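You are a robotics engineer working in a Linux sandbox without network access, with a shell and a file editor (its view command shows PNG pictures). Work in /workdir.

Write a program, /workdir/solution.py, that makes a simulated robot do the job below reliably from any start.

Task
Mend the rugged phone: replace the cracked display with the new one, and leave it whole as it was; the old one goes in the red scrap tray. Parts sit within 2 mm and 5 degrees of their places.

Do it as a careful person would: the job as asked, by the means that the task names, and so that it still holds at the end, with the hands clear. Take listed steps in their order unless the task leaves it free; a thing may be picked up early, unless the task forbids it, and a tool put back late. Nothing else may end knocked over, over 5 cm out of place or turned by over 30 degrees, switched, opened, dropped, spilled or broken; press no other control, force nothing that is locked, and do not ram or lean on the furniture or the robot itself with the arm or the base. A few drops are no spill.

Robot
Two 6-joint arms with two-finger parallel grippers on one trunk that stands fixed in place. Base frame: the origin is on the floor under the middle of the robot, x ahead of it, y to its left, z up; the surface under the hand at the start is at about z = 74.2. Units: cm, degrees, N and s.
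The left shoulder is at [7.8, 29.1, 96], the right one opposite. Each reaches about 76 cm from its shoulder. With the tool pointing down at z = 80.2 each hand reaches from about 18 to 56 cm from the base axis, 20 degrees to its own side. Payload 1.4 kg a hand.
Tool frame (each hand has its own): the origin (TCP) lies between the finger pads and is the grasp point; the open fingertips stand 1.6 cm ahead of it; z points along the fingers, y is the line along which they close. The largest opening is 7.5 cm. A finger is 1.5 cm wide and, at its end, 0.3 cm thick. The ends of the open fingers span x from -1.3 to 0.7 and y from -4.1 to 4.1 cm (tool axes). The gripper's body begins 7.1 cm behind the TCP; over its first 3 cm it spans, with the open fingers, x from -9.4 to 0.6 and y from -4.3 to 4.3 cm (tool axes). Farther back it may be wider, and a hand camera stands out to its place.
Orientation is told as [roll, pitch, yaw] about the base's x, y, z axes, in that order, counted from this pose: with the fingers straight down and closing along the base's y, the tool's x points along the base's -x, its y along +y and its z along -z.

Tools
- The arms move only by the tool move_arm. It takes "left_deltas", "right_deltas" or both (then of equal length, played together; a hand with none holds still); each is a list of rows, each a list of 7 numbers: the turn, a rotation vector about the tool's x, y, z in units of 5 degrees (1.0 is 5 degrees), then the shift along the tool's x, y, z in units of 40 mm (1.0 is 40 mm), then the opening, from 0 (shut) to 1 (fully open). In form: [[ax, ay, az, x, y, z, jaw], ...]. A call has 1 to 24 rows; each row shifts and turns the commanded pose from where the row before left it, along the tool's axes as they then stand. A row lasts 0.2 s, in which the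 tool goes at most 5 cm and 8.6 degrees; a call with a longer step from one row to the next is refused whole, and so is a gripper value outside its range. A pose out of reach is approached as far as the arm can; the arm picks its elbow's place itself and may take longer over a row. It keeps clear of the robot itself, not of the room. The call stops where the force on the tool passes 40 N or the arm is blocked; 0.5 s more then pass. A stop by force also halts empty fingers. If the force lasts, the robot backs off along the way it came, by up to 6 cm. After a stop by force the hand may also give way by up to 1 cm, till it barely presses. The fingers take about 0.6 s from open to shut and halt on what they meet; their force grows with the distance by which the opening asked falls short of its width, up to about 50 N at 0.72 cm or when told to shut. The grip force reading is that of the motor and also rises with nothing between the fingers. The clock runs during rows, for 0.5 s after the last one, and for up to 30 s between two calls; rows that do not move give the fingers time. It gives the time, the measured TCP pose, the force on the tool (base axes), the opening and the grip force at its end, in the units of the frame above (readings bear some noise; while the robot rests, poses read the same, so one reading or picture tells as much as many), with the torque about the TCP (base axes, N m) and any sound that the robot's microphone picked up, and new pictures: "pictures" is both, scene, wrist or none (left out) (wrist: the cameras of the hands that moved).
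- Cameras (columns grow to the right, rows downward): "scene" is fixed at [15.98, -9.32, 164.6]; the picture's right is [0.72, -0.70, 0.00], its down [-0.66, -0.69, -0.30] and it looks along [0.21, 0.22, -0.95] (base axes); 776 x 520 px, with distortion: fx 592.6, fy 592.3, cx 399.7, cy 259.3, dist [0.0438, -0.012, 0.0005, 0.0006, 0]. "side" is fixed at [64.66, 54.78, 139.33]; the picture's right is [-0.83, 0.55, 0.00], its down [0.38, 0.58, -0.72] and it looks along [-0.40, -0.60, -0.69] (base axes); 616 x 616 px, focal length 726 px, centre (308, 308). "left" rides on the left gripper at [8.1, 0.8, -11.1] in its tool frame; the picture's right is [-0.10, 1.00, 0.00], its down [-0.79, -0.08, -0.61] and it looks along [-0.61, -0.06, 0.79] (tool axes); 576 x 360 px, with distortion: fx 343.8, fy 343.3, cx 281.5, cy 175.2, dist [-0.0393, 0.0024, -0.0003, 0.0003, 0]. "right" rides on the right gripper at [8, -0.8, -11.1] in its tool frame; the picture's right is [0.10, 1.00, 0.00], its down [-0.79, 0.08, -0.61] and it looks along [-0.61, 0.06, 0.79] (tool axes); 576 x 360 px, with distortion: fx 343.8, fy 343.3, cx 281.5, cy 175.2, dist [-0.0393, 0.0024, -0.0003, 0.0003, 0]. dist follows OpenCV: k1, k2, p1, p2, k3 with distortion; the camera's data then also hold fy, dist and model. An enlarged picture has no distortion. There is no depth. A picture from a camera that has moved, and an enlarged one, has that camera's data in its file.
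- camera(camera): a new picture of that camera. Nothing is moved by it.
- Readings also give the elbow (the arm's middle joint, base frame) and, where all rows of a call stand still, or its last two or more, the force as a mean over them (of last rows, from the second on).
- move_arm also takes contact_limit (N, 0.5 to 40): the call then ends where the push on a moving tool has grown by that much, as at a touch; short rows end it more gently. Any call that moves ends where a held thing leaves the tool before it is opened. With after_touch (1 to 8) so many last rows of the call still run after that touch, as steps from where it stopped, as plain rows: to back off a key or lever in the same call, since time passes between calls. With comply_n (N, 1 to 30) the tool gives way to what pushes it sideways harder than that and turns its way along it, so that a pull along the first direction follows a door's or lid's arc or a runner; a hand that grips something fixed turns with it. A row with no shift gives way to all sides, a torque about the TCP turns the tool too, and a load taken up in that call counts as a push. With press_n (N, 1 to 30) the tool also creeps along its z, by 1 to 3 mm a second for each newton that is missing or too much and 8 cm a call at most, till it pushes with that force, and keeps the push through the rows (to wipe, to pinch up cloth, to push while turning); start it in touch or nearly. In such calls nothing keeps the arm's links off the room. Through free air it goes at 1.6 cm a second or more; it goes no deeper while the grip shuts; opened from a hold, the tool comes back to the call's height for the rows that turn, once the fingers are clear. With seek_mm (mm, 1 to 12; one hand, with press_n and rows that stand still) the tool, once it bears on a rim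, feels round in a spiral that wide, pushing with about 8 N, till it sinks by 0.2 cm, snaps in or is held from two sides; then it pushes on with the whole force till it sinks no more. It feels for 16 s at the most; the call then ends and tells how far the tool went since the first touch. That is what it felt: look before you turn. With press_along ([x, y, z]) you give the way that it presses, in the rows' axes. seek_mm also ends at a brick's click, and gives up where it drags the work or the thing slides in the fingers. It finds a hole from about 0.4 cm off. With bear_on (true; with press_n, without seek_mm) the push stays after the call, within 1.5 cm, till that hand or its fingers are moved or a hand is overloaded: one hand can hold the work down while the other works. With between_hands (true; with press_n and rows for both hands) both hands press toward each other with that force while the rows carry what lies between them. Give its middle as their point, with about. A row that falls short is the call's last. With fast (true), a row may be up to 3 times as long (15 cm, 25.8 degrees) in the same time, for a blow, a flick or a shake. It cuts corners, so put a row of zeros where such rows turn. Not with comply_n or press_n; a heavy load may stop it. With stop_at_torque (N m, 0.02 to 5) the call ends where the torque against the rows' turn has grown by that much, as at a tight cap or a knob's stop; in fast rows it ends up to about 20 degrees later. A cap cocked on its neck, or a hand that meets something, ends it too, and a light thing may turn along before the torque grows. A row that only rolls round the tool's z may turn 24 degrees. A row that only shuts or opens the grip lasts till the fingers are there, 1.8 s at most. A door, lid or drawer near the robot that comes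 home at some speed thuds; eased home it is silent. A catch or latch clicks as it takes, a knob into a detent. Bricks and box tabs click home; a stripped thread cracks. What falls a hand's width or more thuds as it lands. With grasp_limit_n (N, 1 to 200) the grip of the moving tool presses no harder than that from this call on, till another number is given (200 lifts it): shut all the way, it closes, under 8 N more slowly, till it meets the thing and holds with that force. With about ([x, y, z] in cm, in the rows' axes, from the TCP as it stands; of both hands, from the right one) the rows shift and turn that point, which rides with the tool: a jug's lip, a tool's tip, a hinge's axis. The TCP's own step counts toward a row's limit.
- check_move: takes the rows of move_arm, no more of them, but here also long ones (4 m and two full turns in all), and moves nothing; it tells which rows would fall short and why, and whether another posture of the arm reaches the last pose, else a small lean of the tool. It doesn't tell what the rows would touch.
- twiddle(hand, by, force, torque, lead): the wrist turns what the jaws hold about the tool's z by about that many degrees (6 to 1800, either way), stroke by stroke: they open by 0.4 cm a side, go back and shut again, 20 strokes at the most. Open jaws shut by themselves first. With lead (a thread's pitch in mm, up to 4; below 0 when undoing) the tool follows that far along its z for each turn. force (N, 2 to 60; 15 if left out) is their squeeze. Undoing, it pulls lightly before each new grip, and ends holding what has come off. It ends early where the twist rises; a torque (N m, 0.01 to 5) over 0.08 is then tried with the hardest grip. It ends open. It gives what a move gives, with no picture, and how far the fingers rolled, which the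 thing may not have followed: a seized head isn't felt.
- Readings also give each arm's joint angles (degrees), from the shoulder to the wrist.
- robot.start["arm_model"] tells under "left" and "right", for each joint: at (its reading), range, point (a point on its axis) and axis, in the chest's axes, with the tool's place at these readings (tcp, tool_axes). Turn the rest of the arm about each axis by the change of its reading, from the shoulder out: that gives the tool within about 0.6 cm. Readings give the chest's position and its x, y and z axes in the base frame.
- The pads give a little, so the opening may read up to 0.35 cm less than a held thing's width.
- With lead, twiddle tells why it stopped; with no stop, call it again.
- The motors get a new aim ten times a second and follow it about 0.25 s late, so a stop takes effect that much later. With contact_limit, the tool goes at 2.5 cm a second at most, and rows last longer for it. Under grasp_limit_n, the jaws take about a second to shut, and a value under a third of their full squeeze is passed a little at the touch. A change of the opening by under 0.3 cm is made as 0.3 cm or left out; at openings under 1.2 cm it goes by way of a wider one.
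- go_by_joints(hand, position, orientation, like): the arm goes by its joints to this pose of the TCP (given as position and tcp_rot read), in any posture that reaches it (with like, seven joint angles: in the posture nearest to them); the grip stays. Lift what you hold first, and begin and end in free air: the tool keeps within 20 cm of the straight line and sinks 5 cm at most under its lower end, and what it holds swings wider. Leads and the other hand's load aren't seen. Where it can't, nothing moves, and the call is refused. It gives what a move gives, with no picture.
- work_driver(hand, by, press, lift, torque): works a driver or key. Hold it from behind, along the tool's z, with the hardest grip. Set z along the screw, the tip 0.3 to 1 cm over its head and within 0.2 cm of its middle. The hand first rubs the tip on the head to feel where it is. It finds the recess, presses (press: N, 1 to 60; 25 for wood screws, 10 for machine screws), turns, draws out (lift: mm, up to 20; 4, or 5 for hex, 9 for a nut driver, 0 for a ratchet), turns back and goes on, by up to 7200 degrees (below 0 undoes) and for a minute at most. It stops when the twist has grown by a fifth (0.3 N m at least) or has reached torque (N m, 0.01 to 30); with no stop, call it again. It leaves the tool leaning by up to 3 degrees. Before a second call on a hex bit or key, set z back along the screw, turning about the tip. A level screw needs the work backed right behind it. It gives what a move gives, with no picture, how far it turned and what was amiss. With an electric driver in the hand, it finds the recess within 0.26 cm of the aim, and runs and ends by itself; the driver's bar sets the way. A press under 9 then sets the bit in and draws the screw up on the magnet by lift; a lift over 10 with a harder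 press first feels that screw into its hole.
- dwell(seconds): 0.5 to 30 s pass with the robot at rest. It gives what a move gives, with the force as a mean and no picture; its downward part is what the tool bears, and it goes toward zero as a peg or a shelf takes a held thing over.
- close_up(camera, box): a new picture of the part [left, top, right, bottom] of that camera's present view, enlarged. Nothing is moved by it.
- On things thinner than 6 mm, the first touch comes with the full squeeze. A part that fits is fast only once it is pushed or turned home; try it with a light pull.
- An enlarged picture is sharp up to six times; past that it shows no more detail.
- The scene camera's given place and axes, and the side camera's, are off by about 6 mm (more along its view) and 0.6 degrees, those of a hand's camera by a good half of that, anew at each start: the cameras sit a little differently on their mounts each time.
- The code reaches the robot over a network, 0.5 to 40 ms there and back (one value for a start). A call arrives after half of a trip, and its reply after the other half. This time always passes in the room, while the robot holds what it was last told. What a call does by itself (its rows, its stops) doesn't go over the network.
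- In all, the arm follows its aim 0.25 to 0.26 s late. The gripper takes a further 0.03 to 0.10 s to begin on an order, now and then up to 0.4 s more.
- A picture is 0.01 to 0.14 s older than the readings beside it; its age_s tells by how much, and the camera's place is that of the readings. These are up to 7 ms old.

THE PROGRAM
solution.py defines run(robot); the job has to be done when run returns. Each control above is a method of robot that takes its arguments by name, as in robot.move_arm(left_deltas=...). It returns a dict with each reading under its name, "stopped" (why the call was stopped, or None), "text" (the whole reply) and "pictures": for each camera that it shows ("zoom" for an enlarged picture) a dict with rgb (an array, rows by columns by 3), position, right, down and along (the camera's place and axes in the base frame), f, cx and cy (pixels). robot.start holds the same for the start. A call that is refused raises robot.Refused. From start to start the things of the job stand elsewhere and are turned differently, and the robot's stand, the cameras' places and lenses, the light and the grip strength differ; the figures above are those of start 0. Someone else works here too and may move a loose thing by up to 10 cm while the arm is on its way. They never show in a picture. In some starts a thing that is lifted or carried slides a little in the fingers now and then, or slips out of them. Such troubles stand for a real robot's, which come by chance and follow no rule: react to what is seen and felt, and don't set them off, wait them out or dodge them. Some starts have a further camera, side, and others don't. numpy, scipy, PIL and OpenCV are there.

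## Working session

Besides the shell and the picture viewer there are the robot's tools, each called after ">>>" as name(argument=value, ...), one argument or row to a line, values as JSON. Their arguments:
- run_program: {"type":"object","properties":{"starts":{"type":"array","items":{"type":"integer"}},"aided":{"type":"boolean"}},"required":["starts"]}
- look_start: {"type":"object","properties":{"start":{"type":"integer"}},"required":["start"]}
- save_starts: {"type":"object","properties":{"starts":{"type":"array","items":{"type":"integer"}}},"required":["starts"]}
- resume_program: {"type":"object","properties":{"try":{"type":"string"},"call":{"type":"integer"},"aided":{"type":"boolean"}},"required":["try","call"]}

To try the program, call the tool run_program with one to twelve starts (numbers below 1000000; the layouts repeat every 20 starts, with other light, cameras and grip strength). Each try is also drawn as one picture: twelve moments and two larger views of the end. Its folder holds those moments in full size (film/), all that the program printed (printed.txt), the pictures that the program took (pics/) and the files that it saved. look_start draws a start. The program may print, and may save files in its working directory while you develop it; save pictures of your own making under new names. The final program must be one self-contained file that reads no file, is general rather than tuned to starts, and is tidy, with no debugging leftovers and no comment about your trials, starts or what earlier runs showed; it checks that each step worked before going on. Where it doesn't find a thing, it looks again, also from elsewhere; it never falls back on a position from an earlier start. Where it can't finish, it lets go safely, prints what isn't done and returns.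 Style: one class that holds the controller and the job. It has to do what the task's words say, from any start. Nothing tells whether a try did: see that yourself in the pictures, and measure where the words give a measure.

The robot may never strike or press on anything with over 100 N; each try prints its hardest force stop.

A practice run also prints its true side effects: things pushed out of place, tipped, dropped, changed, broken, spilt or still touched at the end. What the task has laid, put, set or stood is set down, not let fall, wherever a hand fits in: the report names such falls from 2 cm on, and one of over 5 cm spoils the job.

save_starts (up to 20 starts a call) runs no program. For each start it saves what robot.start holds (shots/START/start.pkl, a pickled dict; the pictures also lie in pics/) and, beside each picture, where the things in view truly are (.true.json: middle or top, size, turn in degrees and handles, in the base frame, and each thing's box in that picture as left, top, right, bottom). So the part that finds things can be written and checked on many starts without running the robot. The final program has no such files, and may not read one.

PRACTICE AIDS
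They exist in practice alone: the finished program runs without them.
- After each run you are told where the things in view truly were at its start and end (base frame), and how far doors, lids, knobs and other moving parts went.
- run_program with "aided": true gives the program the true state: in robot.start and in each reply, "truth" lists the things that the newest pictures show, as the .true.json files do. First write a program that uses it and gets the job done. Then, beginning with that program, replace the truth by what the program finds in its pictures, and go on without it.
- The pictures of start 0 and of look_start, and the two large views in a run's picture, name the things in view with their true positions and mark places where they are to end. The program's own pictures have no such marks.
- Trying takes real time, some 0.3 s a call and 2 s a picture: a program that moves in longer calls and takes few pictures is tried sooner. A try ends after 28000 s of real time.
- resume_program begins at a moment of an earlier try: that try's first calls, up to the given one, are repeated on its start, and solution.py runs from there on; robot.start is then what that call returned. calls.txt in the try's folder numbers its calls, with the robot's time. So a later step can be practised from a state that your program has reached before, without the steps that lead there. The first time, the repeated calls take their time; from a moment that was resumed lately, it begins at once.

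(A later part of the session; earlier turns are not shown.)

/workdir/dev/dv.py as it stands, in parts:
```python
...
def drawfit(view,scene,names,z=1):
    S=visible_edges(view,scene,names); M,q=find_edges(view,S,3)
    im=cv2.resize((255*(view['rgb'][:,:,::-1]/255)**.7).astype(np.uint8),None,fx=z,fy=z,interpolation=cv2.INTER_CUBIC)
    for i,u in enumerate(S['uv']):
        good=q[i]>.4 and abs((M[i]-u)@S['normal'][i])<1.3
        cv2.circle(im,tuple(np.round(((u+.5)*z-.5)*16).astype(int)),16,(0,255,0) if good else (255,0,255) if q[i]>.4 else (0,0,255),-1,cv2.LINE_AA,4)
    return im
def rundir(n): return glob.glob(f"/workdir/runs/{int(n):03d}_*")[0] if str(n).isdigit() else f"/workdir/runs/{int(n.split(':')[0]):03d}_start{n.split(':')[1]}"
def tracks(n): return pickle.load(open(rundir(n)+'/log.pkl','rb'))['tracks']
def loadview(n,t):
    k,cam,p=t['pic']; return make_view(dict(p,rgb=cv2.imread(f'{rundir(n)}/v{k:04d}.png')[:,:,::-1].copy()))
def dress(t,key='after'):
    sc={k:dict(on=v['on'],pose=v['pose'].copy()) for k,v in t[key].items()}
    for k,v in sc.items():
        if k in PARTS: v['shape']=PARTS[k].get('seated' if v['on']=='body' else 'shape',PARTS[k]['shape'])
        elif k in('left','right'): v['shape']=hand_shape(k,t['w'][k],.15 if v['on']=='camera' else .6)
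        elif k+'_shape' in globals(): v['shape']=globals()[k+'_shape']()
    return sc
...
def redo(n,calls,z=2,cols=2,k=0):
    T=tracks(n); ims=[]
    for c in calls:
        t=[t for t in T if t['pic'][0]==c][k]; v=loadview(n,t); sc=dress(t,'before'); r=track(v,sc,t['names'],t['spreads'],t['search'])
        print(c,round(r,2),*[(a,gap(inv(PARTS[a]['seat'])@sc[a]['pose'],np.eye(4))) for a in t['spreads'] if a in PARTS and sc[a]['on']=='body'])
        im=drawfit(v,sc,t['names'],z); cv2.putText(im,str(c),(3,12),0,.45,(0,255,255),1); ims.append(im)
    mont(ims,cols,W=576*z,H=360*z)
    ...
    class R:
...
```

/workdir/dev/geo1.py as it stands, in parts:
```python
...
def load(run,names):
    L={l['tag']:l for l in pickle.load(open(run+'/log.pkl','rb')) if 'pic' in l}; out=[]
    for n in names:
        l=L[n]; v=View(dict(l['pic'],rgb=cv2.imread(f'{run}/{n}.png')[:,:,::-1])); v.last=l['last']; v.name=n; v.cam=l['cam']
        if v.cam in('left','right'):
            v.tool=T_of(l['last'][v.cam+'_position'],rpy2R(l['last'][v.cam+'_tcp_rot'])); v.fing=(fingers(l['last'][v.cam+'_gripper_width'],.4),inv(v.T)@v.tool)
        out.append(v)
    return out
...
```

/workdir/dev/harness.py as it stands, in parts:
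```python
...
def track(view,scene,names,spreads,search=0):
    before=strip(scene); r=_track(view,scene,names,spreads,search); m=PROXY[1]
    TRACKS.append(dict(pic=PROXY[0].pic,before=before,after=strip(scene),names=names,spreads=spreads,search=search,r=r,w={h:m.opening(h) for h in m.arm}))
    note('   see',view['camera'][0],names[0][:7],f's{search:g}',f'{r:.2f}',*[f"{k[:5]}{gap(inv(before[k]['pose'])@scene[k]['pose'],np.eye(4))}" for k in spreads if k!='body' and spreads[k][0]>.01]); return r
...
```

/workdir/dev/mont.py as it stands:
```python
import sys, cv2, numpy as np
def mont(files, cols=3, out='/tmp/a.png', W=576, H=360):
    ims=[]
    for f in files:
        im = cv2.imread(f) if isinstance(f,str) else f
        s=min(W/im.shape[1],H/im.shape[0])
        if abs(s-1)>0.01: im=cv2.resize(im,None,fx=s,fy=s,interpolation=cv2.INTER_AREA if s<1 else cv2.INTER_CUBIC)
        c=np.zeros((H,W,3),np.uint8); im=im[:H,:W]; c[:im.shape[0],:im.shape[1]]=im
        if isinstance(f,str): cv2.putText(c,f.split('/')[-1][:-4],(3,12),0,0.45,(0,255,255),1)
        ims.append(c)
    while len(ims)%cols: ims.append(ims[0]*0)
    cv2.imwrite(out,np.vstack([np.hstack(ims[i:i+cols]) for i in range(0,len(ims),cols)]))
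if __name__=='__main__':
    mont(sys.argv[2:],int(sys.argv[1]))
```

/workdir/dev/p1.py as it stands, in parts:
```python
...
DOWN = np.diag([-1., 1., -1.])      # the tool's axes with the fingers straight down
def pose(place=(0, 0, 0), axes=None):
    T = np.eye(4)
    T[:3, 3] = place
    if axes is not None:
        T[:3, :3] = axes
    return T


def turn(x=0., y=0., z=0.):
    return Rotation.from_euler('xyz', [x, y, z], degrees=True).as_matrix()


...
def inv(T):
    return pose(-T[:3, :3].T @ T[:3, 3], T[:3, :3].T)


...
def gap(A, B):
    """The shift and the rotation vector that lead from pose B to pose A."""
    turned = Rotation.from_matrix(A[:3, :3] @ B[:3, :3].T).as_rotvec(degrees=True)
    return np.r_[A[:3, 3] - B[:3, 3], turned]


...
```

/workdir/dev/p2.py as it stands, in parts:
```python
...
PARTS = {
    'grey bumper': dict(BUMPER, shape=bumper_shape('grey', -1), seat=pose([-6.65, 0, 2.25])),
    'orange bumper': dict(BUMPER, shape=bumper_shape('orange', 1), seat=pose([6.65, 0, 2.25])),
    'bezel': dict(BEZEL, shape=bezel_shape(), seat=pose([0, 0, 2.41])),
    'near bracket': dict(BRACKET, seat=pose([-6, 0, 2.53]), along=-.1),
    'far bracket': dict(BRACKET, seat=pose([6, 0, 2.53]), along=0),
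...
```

```bash
cd /workdir && sed -n 127,232p runs/041_start27/dev.txt | cut -c1-170
```

```text
[315] =====  far bracket t=392
[320]    see l far:110/0.98 far b[ 0.08  0.18 -0.13  0.02 -0.13  0.65]
[322]    see l far:110/0.98 far b[-0.01 -0.06  0.02  0.02 -0.13 -0.31]
[331]    see l far:110/0.96 far b[ 0.02 -0.02  0.01  0.   -0.04 -0.09]
[337]   grip w=4.28
[337]   grasp far bracket w=4.28 lean 25 held [ 0.31 -0.   -0.18  0.05 -0.13  0.  ]
[339]    see l far:92/0.96 far b[ 0.07  0.    0.06  0.29 -0.37 -0.06]
[339]   measure_hold far bracket [0.11 0.   2.08]
[342]    see l fixt:100/0.96 body:211/0.99 new:8/1.00 slack[ 0.02  0.09  0.08 -0.22 -0.46 -0.26]
[355]    see l fixt:93/0.92 body:189/0.98 new:8/0.38 slack[ 0.03  0.07 -0.09  0.09  0.09 -0.05]
[360]    see l fixt:95/0.95 body:187/0.98 new:8/0.38 slack[-0.09  0.02 -0.06 -0.03 -0.09 -0.12]
[360]   align far bracket [0. 0.]
[361]   lower far bracket [-0.17  0.07 -0.01 -0.07  0.52 -0.16]
[362]    see l fixt:91/0.99 body:122/0.98 new:4/0.25 slack[ 0.06  0.05  0.22 -0.14  0.29  0.13]
[362]   sits far bracket False [-0.19  0.02  0.22 -0.26  0.23 -0.1 ]
[369]    see l fixt:94/0.88 body:184/0.98 new:8/0.25 slack[ 0.18 -0.06 -0.36  0.11 -0.25 -0.14]
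[382]    see l fixt:95/0.91 body:178/0.98 new:8/0.12 slack[-0.05  0.06  0.14  0.06  0.08  0.04]
[385]    see l fixt:100/0.93 body:197/0.86 new:8/0.12 slack[ 0.2  -0.03  0.    0.    0.01  0.02]
[389]    see l fixt:94/0.91 body:174/0.97 new:8/0.25 slack[ 0.16 -0.02 -0.3   0.1  -0.07 -0.04]
[402]    see l fixt:98/0.97 body:172/0.94 new:8/0.25 slack[-0.03  0.08  0.15 -0.03  0.07  0.04]
[402]   align far bracket [0. 0.]
[403]   lower far bracket [-0.23 -0.01  0.16 -0.97  0.94  0.07]
[404]    see l fixt:95/0.97 body:125/0.99 new:4/0.50 slack[-0.04 -0.    0.17 -0.15  0.06  0.07]
[404]   sits far bracket False [-0.33 -0.02  0.3  -1.13  0.88  0.05]
[408]    see l fixt:100/0.95 body:184/0.97 new:8/0.25 slack[ 0.1  -0.1  -0.19  0.25  0.02 -0.14]
[421]    see l fixt:100/0.93 body:140/1.00 new:9/0.33 slack[-0.28  0.05  0.12 -0.04 -0.17  0.04]
[424]    see l fixt:103/0.96 body:157/0.96 new:8/0.62 slack[-0.27 -0.01  0.21 -0.16  0.11  0.02]
[428]    see l fixt:94/0.98 body:190/0.92 new:8/0.12 slack[-0.14 -0.02 -0.01  0.12 -0.08 -0.11]
[431]    see l fixt:89/0.92 body:191/0.86 new:8/0.12 slack[ 0.43 -0.02 -0.25 -0.09  0.11  0.13]
[431]   align far bracket [-0.07  0.  ]
[432]   lower far bracket [ 0.4   0.04  0.2  -0.15 -0.26  0.08]
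[433]    see l fixt:94/0.98 body:141/0.97 new:9/0.22 slack[-0.29  0.03  0.3  -0.06  0.08 -0.03]
[433]   sits far bracket False [ 0.01  0.    0.36 -0.19 -0.34  0.04]
[436]    see l fixt:95/0.97 body:149/0.97 new:8/0.50 slack[-0.14  0.02 -0.11 -0.11 -0.19 -0.02]
[436]   align far bracket [0.07 0.  ]
[437]   lower far bracket [-0.05 -0.06  0.13 -0.01  0.22 -0.12]
[438]    see l fixt:94/0.97 body:134/0.98 new:9/0.44 slack[ 0.2  -0.05  0.09 -0.02  0.14  0.09]
[438]   sits far bracket False [ 0.1  -0.01  0.3  -0.07  0.08 -0.02]
[445]    see l fixt:95/0.97 body:187/0.98 new:8/0.50 slack[-0.13  0.04 -0.01  0.08 -0.09 -0.08]
[448]    see l fixt:94/0.97 body:188/0.98 new:8/0.50 slack[ 0.06  0.05  0.04 -0.09  0.15  0.  ]
[448]   align far bracket [0.   0.06]
[449]   lower far bracket [-0.02  0.08  0.2   0.09  0.11  0.04]
[450]    see l fixt:91/0.98 body:127/0.98 new:6/0.67 slack[ 0.03 -0.   -0.01 -0.04  0.05  0.03]
[450]   sits far bracket False [0.01 0.09 0.2  0.05 0.07 0.05]
[453]    see l fixt:90/0.90 body:191/0.86 new:8/0.12 slack[ 0.39 -0.1  -0.21  0.09 -0.05  0.16]
[466]    see l fixt:91/0.95 body:180/0.98 new:8/0.12 slack[ 0.02 -0.01 -0.12  0.12 -0.07 -0.13]
[479]    see l fixt:91/0.97 body:127/1.00 new:3/0.00 slack[-0.07  0.05  0.13 -0.13  0.05  0.09]
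[491]    see l fixt:95/0.89 body:188/0.98 new:8/0.38 slack[-0.2  -0.03 -0.01  0.22 -0.11 -0.2 ]
[495]    see l fixt:94/0.95 body:184/0.98 new:8/0.38 slack[-0.12  0.02  0.05  0.04 -0.07 -0.01]
[495]   align far bracket [ 0.   -0.06]
[496]   lower far bracket [-0.23 -0.    0.11 -0.09  0.19  0.32]
[497]    see l fixt:91/0.99 body:120/0.98 new:4/0.25 slack[-0.03  0.03  0.13 -0.19  0.08  0.1 ]
[497]   sits far bracket False [-0.32 -0.05  0.22 -0.3   0.11  0.32]
[499]    see l fixt:94/0.96 body:187/0.98 new:8/0.38 slack[-0.11  0.03 -0.22  0.   -0.17 -0.12]
[512]    see l fixt:92/0.97 body:200/0.90 new:8/0.50 slack[ 0.03 -0.11  0.03  0.13 -0.    0.11]
[512]   align far bracket [-0.14  0.  ]
[513]   lower far bracket [-0.27  0.15  0.02  0.42  0.37  0.15]
[514]    see l fixt:92/0.98 body:128/0.97 new:4/0.50 slack[ 0.08  0.04  0.19 -0.16  0.23  0.09]
[514]   sits far bracket False [-0.27  0.1   0.23  0.24  0.13  0.16]
[521]    see l fixt:91/0.92 body:189/0.86 new:8/0.00 slack[ 0.28  0.05 -0.25 -0.05  0.02 -0.16]
[526]    see l fixt:91/0.92 body:193/0.87 new:8/0.12 slack[ 0.01 -0.08 -0.   -0.   -0.1   0.18]
[538]    see l fixt:94/0.93 body:186/0.98 new:8/0.25 slack[-0.07 -0.04 -0.07  0.09 -0.13 -0.04]
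[538]   align far bracket [0.14 0.  ]
[539]   lower far bracket [-0.02  0.13 -0.02  0.17  0.54  0.07]
[540]    see l fixt:91/0.97 body:123/1.00 new:5/0.20 slack[-0.    0.03  0.25 -0.09  0.17  0.06]
[540]   sits far bracket False [-0.12  0.09  0.21  0.07  0.36  0.07]
[540] TROUBLE in fit the far bracket does not go into its seat
[546]    see l far:92/0.99 far b[-0.02  0.    0.02 -0.17 -0.4   0.01]
[546]   measure_hold far bracket [0.12 0.   2.05]
[550]    see l fixt:94/0.98 body:213/0.99 new:8/1.00 slack[-0.25 -0.02  0.07  0.09 -0.   -0.03]
[554]    see l fixt:95/0.98 body:153/0.98 new:8/0.50 slack[-0.09  0.13 -0.05 -0.16  0.01 -0.18]
[560]    see l fixt:91/0.92 body:191/0.87 new:8/0.12 slack[ 0.39 -0.01 -0.18  0.01  0.06 -0.01]
[564]    see l fixt:91/0.90 body:187/0.98 new:8/0.38 slack[-0.23 -0.03 -0.02  0.   -0.19  0.1 ]
[569]    see l fixt:94/0.96 body:187/0.98 new:8/0.50 slack[-0.06 -0.    0.14 -0.04 -0.04  0.01]
[572]    see l fixt:95/0.99 body:188/0.96 new:8/0.38 slack[-0.03 -0.    0.14 -0.05  0.17  0.07]
[572]   align far bracket [0. 0.]
[573]   lower far bracket [-0.16  0.08  0.23  0.44  0.03  0.07]
[574]    see l fixt:91/0.98 body:121/0.97 new:5/0.40 slack[ 0.03 -0.    0.02  0.05  0.08 -0.08]
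[574]   sits far bracket False [-0.14  0.08  0.26  0.52 -0.05  0.01]
[578]    see l fixt:93/0.94 body:186/0.98 new:8/0.25 slack[ 0.07  0.05 -0.19 -0.15 -0.15  0.02]
[583]    see l fixt:93/0.95 body:188/0.98 new:8/0.12 slack[-0.08  0.01 -0.1   0.21 -0.07 -0.09]
[583]   align far bracket [0. 0.]
[584]   lower far bracket [-0.12  0.07 -0.05  0.31  0.21  0.22]
[585]    see l fixt:91/0.99 body:120/0.98 new:4/0.25 slack[ 0.04  0.03  0.28 -0.11  0.19  0.07]
[585]   sits far bracket False [-0.19  0.04  0.23  0.18  0.03  0.22]
[593]    see l fixt:93/0.90 body:181/0.99 new:8/0.38 slack[ 0.05 -0.05 -0.31  0.08 -0.18 -0.12]
[596]    see l fixt:94/0.96 body:171/0.97 new:8/0.38 slack[-0.08  0.03  0.16 -0.02 -0.    0.09]
[600]    see l fixt:95/0.98 body:150/0.96 new:8/0.62 slack[-0.13 -0.09  0.07  0.08  0.04  0.02]
[604]    see l fixt:94/0.98 body:153/0.96 new:8/0.25 slack[-0.04  0.04 -0.01  0.08  0.03 -0.03]
[604]   align far bracket [-0.07  0.  ]
[605]   lower far bracket [-0.18  0.03  0.06  0.46  0.02  0.08]
[606]    see l fixt:91/0.99 body:122/0.98 new:6/0.33 slack[ 0.17  0.02  0.12 -0.11  0.17  0.07]
[606]   sits far bracket False [-0.06  0.01  0.24  0.34 -0.15  0.09]
[620]    see l fixt:92/0.97 body:162/0.99 new:8/0.62 slack[-0.01 -0.05 -0.15  0.01 -0.14 -0.03]
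[623]    see l fixt:95/0.98 body:164/0.97 new:8/0.50 slack[-0.11 -0.   -0.07  0.17 -0.03  0.05]
[623]   align far bracket [0.07 0.  ]
[624]   lower far bracket [-0.01  0.07 -0.33  0.56  0.1   0.23]
[625]    see l fixt:89/0.99 body:116/0.97 new:3/0.33 slack[ 0.16  0.03  0.18 -0.17  0.29  0.07]
[625]   sits far bracket True [ 0.08  0.03 -0.1   0.38 -0.19  0.22]
[629]    see l fixt:107/0.98 body:155/0.97 far:82/0.84 new:43/0.19 slack[-0.17 -0.04 -0.21  0.2  -0.56 -0.09] far b[-0.05  0.03 -0.02 -0.05 -0.15  0.18]
[629]    see l far:83/0.82
[629]   sits far bracket True [ 0.08  0.03 -0.03  0.25 -0.47  0.35]
[629] =====  near bracket t=668
[633]    see l near:110/1.00 near [-0.31 -0.15 -0.41 -0.    0.01 -0.4 ]
[635]    see l near:110/1.00 near [-0.03 -0.03 -0.    0.   -0.02 -0.15]
[644]    see l near:110/1.00 near [ 0.04  0.01  0.02  0.   -0.01 -0.07]
```

```bash
cd /workdir && cat > /tmp/t14.py <<'EOF'
import sys; sys.path.insert(0,'/workdir/dev')
from dv import *
n=sys.argv[1]; T=tracks(n); L=pickle.load(open(rundir(n)+'/log.pkl','rb'))['calls']
for t in T:
    c=t['pic'][0]
    if not int(sys.argv[2])<=c<=int(sys.argv[3]) or 'slack' not in t['spreads']: continue
    v=loadview(n,t); sc=dress(t,'before'); r=track(v,sc,t['names'],t['spreads'],t['search'])
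    rep=[l for l in L if l['n']<c][-1]['rep']; R=pose(rep['left_position'],turn(*rep['left_tcp_rot'])@DOWN)
    old=dress(t,'after'); f=lambda s:gap(inv(s['slack']['pose']@s['bench']['pose']@s['fixture']['pose']@s['body']['pose']),inv(s['fixture']['pose'])@R)
    print(c,round(r,2),'new',f(sc),'old',f(old),'z',round(R[2,3],2),flush=True)
EOF
python3 /tmp/t14.py 41:27 340 630
```

```text
342 0.99 new [-0.46  1.13 -0.16  2.34  0.66 -1.38] old [-0.46  1.12 -0.16  2.44  0.69 -1.39] z 80.48
355 0.93 new [-0.59  0.97 -0.23  2.36  0.6  -1.41] old [-0.44  0.96 -0.23  2.56  0.59 -1.41] z 79.47
360 0.92 new [-0.67  0.96 -0.34  2.4   0.74 -1.59] old [-0.52  0.94 -0.34  2.59  0.76 -1.6 ] z 79.64
362 0.86 new [-0.56  0.93 -0.11  2.42  0.49 -1.48] old [-0.55  0.94 -0.11  2.4   0.49 -1.47] z 79.01
369 0.93 new [-0.64  1.02 -0.36  2.47  0.68 -1.44] old [-0.2   1.01 -0.36  2.57  0.68 -1.45] z 79.4
382 0.92 new [-0.6   0.93 -0.26  2.44  0.62 -1.56] old [-0.36  0.91 -0.26  2.68  0.63 -1.57] z 79.63
385 0.93 new [-0.54  0.96 -0.16  2.35  0.59 -1.44] old [-0.12  0.95 -0.16  2.5   0.59 -1.43] z 79.73
389 0.79 new [-0.05  1.07 -0.37  2.73  0.65 -1.48] old [ 0.17  1.06 -0.37  2.83  0.6  -1.48] z 79.45
402 0.68 new [-0.05  0.9  -0.25  2.57  0.58 -1.61] old [-0.01  0.89 -0.25  2.77  0.61 -1.62] z 79.63
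404 0.9 new [-0.13  0.95 -0.11  2.56  0.59 -1.52] old [-0.09  0.95 -0.11  2.54  0.58 -1.51] z 79.09
408 0.9 new [-0.45  1.11 -0.26  2.6   0.57 -1.31] old [ 0.12  1.09 -0.25  2.86  0.53 -1.3 ] z 79.44
421 0.75 new [-0.02  0.94 -0.26  2.71  0.66 -1.63] old [-0.27  0.93 -0.26  2.84  0.72 -1.65] z 79.51
424 0.94 new [-0.55  0.94 -0.17  2.36  0.55 -1.42] old [-0.56  0.93 -0.17  2.52  0.56 -1.42] z 79.75
428 0.94 new [-0.6   0.95 -0.23  2.54  0.56 -1.51] old [-0.68  0.93 -0.23  2.75  0.57 -1.5 ] z 79.61
431 0.94 new [-0.61  0.95 -0.28  2.44  0.58 -1.46] old [-0.18  0.95 -0.27  2.49  0.54 -1.46] z 79.69
433 0.98 new [-0.5   0.97 -0.13  2.36  0.59 -1.42] old [-0.58  0.97 -0.12  2.45  0.53 -1.41] z 79.15
436 0.94 new [-0.56  1.05 -0.27  2.41  0.6  -1.33] old [-0.56  1.04 -0.27  2.45  0.57 -1.32] z 79.59
438 0.97 new [-0.5   1.11 -0.12  2.34  0.53 -1.38] old [-0.45  1.1  -0.11  2.4   0.54 -1.37] z 79.08
445 0.93 new [-0.56  1.   -0.17  2.44  0.51 -1.44] old [-0.57  0.99 -0.16  2.54  0.5  -1.44] z 79.52
448 0.94 new [-0.61  0.91 -0.12  2.34  0.57 -1.54] old [-0.61  0.91 -0.12  2.39  0.57 -1.54] z 79.39
450 0.98 new [-0.57  0.96 -0.12  2.29  0.53 -1.48] old [-0.56  0.95 -0.12  2.33  0.53 -1.48] z 78.99
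453 0.94 new [-0.51  1.07 -0.15  2.33  0.62 -1.33] old [-0.09  1.07 -0.15  2.38  0.56 -1.32] z 79.57
466 0.97 new [-0.55  1.02 -0.26  2.32  0.68 -1.38] old [-0.06  1.01 -0.25  2.48  0.61 -1.37] z 79.46
479 0.99 new [-0.57  0.94 -0.16  2.47  0.53 -1.48] old [-0.19  0.94 -0.16  2.5   0.51 -1.48] z 79.08
491 0.93 new [-0.57  0.94 -0.24  2.36  0.56 -1.48] old [-0.32  0.93 -0.23  2.58  0.55 -1.48] z 79.56
495 0.93 new [-0.49  1.13 -0.24  2.51  0.55 -1.43] old [-0.36  1.11 -0.24  2.82  0.58 -1.43] z 79.6
497 0.62 new [-0.49  1.03 -0.13  2.45  0.49 -1.35] old [-0.46  1.02 -0.13  2.54  0.5  -1.37] z 79.02
499 0.93 new [-0.68  0.84 -0.38  2.36  0.69 -1.55] old [-0.55  0.83 -0.38  2.48  0.7  -1.55] z 79.67
512 0.93 new [-0.59  1.11 -0.34  2.47  0.67 -1.41] old [-0.45  1.1  -0.34  2.6   0.75 -1.41] z 79.96
514 0.71 new [-0.48  1.04 -0.14  2.4   0.5  -1.42] old [-0.47  1.03 -0.14  2.43  0.49 -1.41] z 79.04
521 0.94 new [-0.56  1.03 -0.26  2.37  0.67 -1.44] old [-0.15  1.02 -0.26  2.45  0.62 -1.43] z 79.6
526 0.94 new [-0.47  1.08 -0.25  2.32  0.63 -1.42] old [-0.09  1.08 -0.25  2.35  0.6  -1.41] z 79.73
538 0.93 new [-0.58  1.01 -0.34  2.4   0.73 -1.48] old [-0.18  1.01 -0.34  2.5   0.69 -1.46] z 79.56
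540 0.69 new [-0.45  0.97 -0.11  2.38  0.56 -1.48] old [-0.29  0.97 -0.11  2.36  0.52 -1.47] z 78.99
550 0.99 new [-0.51  1.12 -0.15  2.41  0.53 -1.39] old [-0.49  1.12 -0.15  2.43  0.55 -1.39] z 80.27
554 0.94 new [-0.59  0.99 -0.25  2.3   0.71 -1.47] old [-0.62  0.98 -0.25  2.38  0.67 -1.47] z 79.57
560 0.94 new [-0.61  0.94 -0.24  2.36  0.64 -1.53] old [-0.2   0.94 -0.24  2.4   0.62 -1.54] z 79.59
564 0.93 new [-0.59  0.95 -0.34  2.44  0.73 -1.39] old [-0.39  0.95 -0.35  2.35  0.73 -1.38] z 79.69
569 0.92 new [-0.63  0.85 -0.23  2.23  0.71 -1.58] old [-0.52  0.85 -0.23  2.25  0.72 -1.59] z 79.6
572 0.92 new [-0.56  0.89 -0.12  2.26  0.59 -1.5 ] old [-0.59  0.89 -0.12  2.17  0.56 -1.48] z 79.47
574 0.95 new [-0.71  0.91 -0.09  2.26  0.42 -1.55] old [-0.57  0.91 -0.09  2.26  0.49 -1.57] z 79.0
578 0.93 new [-0.58  0.91 -0.23  2.31  0.56 -1.5 ] old [-0.39  0.91 -0.23  2.2   0.57 -1.49] z 79.41
583 0.92 new [-0.62  0.98 -0.37  2.41  0.74 -1.57] old [-0.45  0.97 -0.37  2.55  0.77 -1.56] z 79.65
585 0.65 new [-0.54  0.96 -0.1   2.36  0.58 -1.45] old [-0.51  0.96 -0.1   2.37  0.59 -1.45] z 78.98
593 0.92 new [-0.59  1.   -0.35  2.34  0.74 -1.51] old [-0.29  1.   -0.35  2.37  0.71 -1.5 ] z 79.5
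596 0.93 new [-0.52  1.05 -0.25  2.42  0.71 -1.47] old [-0.44  1.04 -0.25  2.54  0.71 -1.47] z 79.65
600 0.93 new [-0.52  1.1  -0.23  2.48  0.63 -1.33] old [-0.55  1.1  -0.23  2.51  0.59 -1.33] z 79.68
604 0.94 new [-0.63  0.87 -0.26  2.31  0.69 -1.56] old [-0.69  0.86 -0.25  2.45  0.63 -1.56] z 79.65
606 0.93 new [-0.79  0.89 -0.08  2.42  0.49 -1.52] old [-0.61  0.89 -0.08  2.44  0.5  -1.52] z 78.97
620 0.98 new [-0.55  0.96 -0.22  2.34  0.6  -1.54] old [-0.49  0.96 -0.22  2.38  0.58 -1.55] z 79.48
623 0.94 new [-0.59  1.03 -0.35  2.49  0.73 -1.45] old [-0.6   1.02 -0.34  2.61  0.73 -1.45] z 79.55
625 0.7 new [-0.55  0.95 -0.12  2.34  0.47 -1.53] old [-0.55  0.95 -0.12  2.39  0.46 -1.53] z 78.66
629 0.86 new [-0.55  1.01 -0.37  2.44  0.9  -1.44] old [-0.54  1.   -0.37  2.53  0.9  -1.45] z 80.98
```

```bash
cd /workdir && rm -f /tmp/a.png; python3 - <<'EOF'
import sys; sys.path.insert(0,'/workdir/dev')
from dv import *
redo('41:27',[585,355,404,402],z=1,cols=2)
T=tracks('41:27'); ims=[]
for c in (585,355,404,402):
    t=[t for t in T if t['pic'][0]==c][0]; v=loadview('41:27',t); sc=dress(t,'before'); r=track(v,sc,t['names'],t['spreads'],t['search'])
    im=drawfit(v,sc,t['names'],2); cv2.putText(im,str(c),(3,12),0,.45,(0,255,255),1); ims.append(im)
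mont(ims,2,W=1000,H=620)
EOF
```

```text
585 0.65
355 0.93
404 0.9
402 0.68
```

View /tmp/a.png

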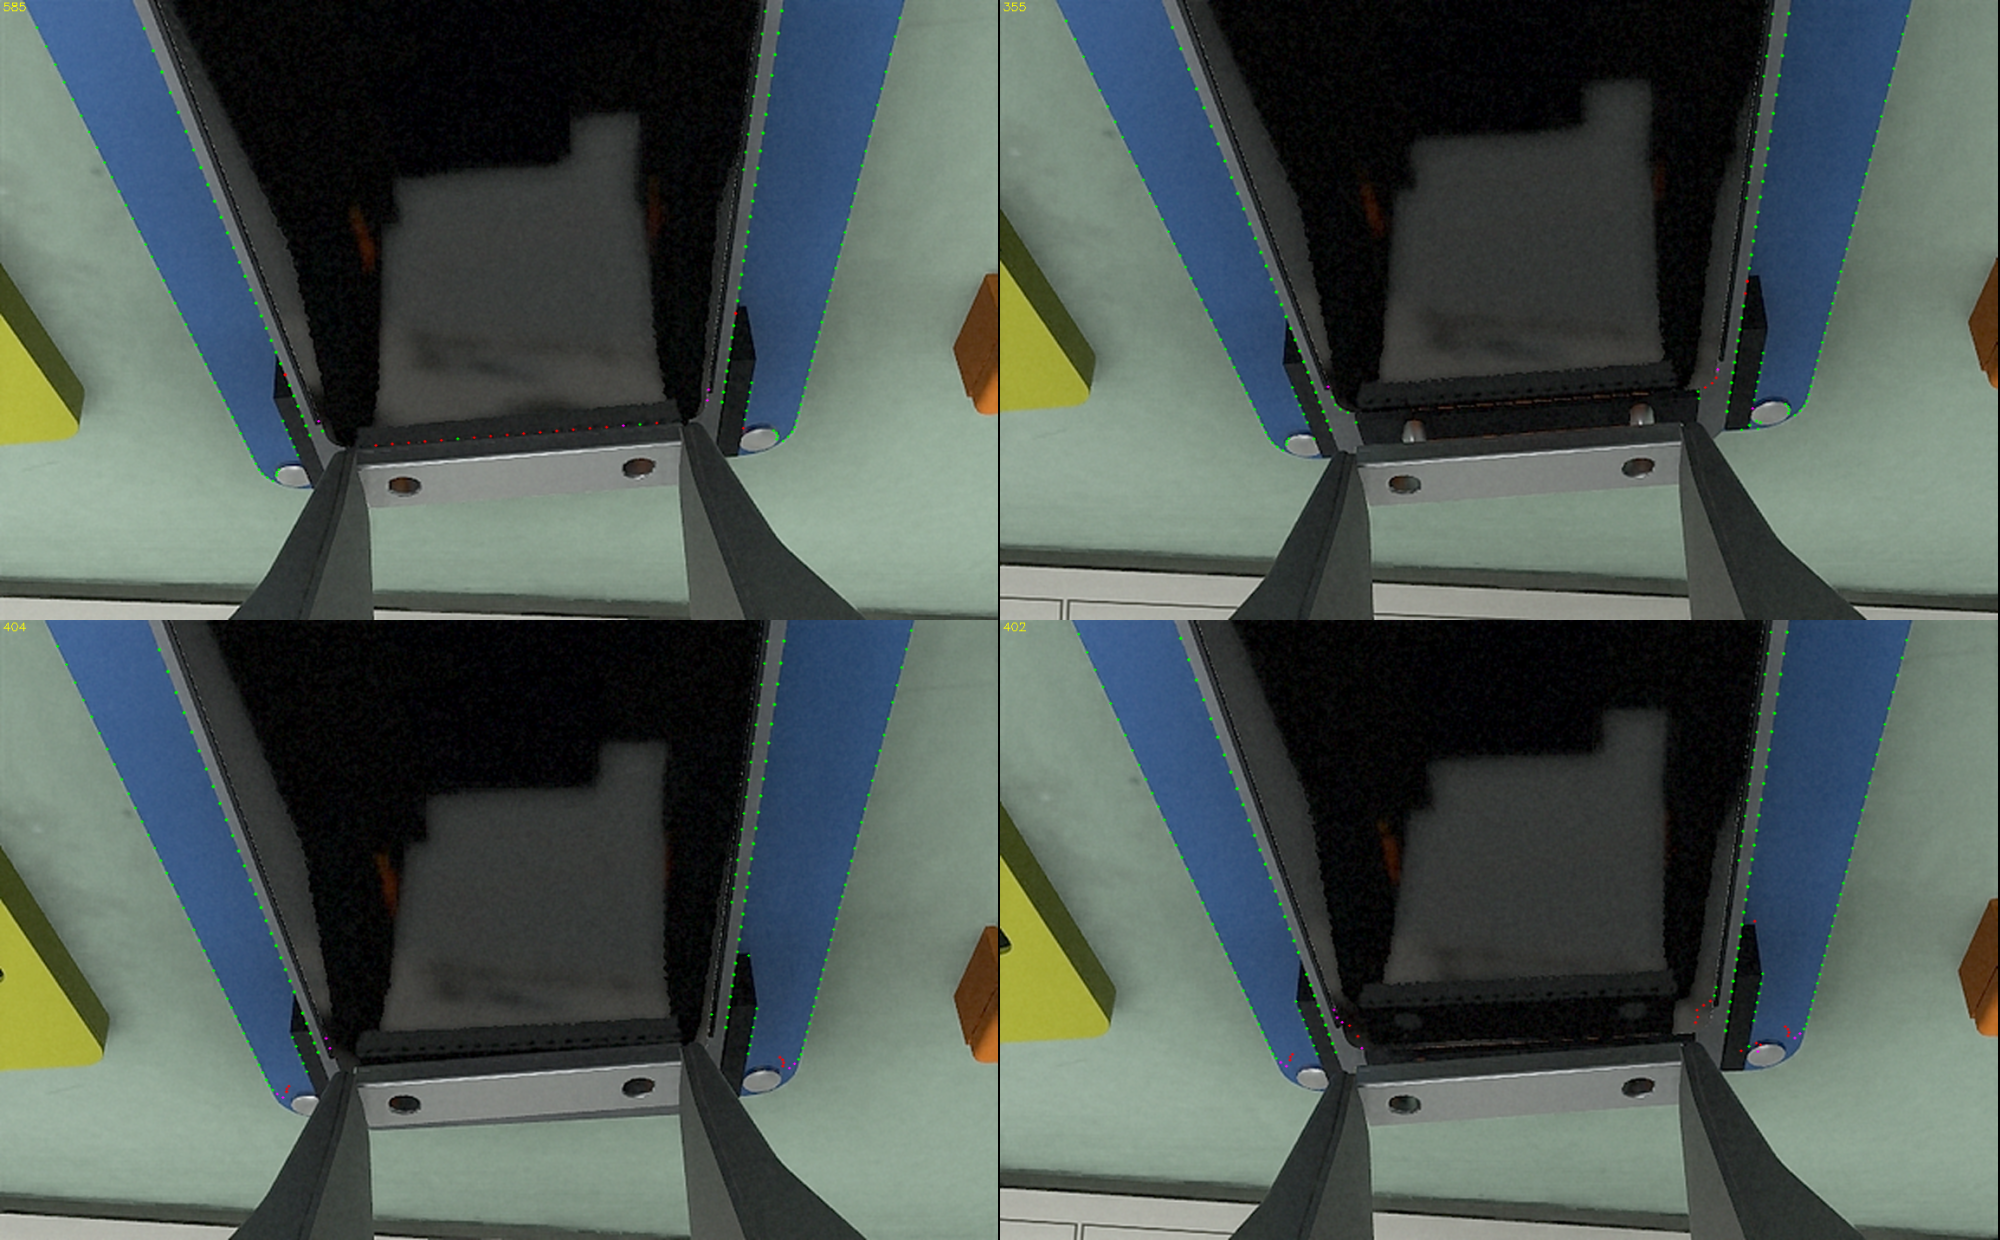

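```bash
cd /workdir && cat > /tmp/t12.py <<'EOF'
# track the held part in the align pictures
import sys; sys.path.insert(0,'/workdir/dev')
from dv import *
n=sys.argv[1]; T=tracks(n); seen=set(); ims=[]
for t in T:
    c=t['pic'][0]; held=[k for k,v in t['after'].items() if v['on']=='left' and k in PARTS and sys.argv[2] in k]
    if not held or c in seen or t['names'][0]!='fixture': continue
    seen.add(c); h=held[0]; v=loadview(n,t); out=[]
    for key in ('shape','seated'):
        if key in PARTS[h]:
            sc=dress(t,'after'); b=sc[h]['pose']; sc[h]['shape']=PARTS[h][key]
            r=track(v,sc,[h],{h:[.06,.02,.06,.5,.5,.3]}); out+=[round(r,2),gap(inv(b)@sc[h]['pose'],np.eye(4))]
    print(n,c,h,*out,flush=True)
EOF
for r in 41:27 40 39 38 37 36 35 34 33; do python3 /tmp/t12.py $r new 2>&1 | tail -8; done;  for r in 41:27 40 39 38; do python3 /tmp/t12.py $r bumper 2>&1 | tail -12; python3 /tmp/t12.py $r bezel 2>&1 | tail -8; done
```

```text
41:27 306 new display 0.93 [ 0.01  0.   -0.   -0.04 -0.09 -0.03] 0.93 [ 0.01  0.   -0.   -0.04 -0.09 -0.03]
41:27 309 new display 0.72 [ 0.   -0.   -0.    0.02 -0.05 -0.01] 0.72 [ 0.   -0.   -0.    0.02 -0.05 -0.01]
41:27 311 new display 1.0 [ 0.01  0.   -0.01 -0.03 -0.09  0.01] 1.0 [ 0.01  0.   -0.01 -0.03 -0.09  0.01]
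40 227 new display 0.88 [ 0.   -0.    0.01 -0.02 -0.08 -0.02] 0.88 [ 0.   -0.    0.01 -0.02 -0.08 -0.02]
40 232 new display 0.96 [ 0.   -0.    0.01  0.02 -0.08 -0.02] 0.96 [ 0.   -0.    0.01  0.02 -0.08 -0.02]
40 234 new display 0.87 [-0.   -0.    0.    0.06 -0.02 -0.02] 0.87 [-0.   -0.    0.    0.06 -0.02 -0.02]
36 274 new display 0.92 [ 0.01  0.   -0.    0.03 -0.06  0.03] 0.92 [ 0.01  0.   -0.    0.03 -0.06  0.03]
36 283 new display 0.97 [ 0.01  0.   -0.    0.02 -0.05  0.02] 0.97 [ 0.01  0.   -0.    0.02 -0.05  0.02]
41:27 43 grey bumper 0 [0. 0. 0. 0. 0. 0.]
41:27 45 grey bumper 0 [0. 0. 0. 0. 0. 0.]
41:27 53 grey bumper 0.56 [-0.02  0.    0.03  0.02 -0.26 -0.01]
41:27 92 orange bumper 0.92 [ 0.   -0.    0.02  0.05 -0.29 -0.01]
41:27 94 orange bumper 0.56 [ 0.01  0.    0.02  0.02 -0.08 -0.  ]
41:27 101 orange bumper 1.0 [-0.06  0.    0.    0.19 -0.47 -0.07]
41:27 918 orange bumper 0.86 [-0.   -0.01  0.01 -0.06 -0.46  0.01]
41:27 924 orange bumper 0.82 [ 0.   -0.    0.01 -0.06 -0.44  0.01]
41:27 927 orange bumper 0.82 [ 0.   -0.    0.   -0.07 -0.44  0.01]
41:27 967 grey bumper 0.68 [ 0.   -0.   -0.01  0.01 -0.01 -0.01]
41:27 973 grey bumper 1.0 [ 0.   -0.   -0.01  0.03 -0.02 -0.01]
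41:27 132 bezel 0.98 [ 0.02 -0.01  0.    0.19 -0.15 -0.03]
41:27 134 bezel 1.0 [ 0.03 -0.01 -0.02  0.01 -0.18 -0.08]
41:27 140 bezel 0.89 [ 0.05  0.    0.13 -0.05 -0.51 -0.02]
41:27 857 bezel 1.0 [-0.01  0.   -0.   -0.02  0.14 -0.01]
41:27 868 bezel 0.98 [-0.02 -0.    0.01  0.02  0.14 -0.  ]
41:27 873 bezel 1.0 [-0.02 -0.    0.    0.09  0.12  0.01]
41:27 875 bezel 0.98 [-0.02  0.    0.03 -0.02 -0.2  -0.  ]
40 441 orange bumper 1.0 [-0.    0.   -0.   -0.01  0.03 -0.02]
40 449 orange bumper 0.81 [ 0.   -0.   -0.01 -0.06  0.15  0.01]
40 480 grey bumper 1.0 [-0.    0.   -0.01 -0.04 -0.01  0.  ]
40 486 grey bumper 0.98 [ 0.    0.   -0.01 -0.05 -0.01  0.01]
40 368 bezel 0.98 [-0.01  0.   -0.01  0.01  0.35 -0.  ]
40 370 bezel 0.98 [-0.01 -0.    0.    0.07  0.28 -0.  ]
40 372 bezel 0.98 [-0.01  0.   -0.   -0.    0.32  0.02]
40 379 bezel 0.98 [-0.01  0.   -0.01  0.01  0.38  0.01]
40 387 bezel 0.98 [-0.01  0.   -0.01  0.02  0.38  0.02]
40 393 bezel 0.98 [-0.01  0.   -0.01  0.01  0.39  0.03]
40 398 bezel 0.98 [-0.01  0.   -0.01  0.04  0.36  0.03]
40 400 bezel 0.98 [-0.02  0.01  0.03 -0.02 -0.03  0.05]
```

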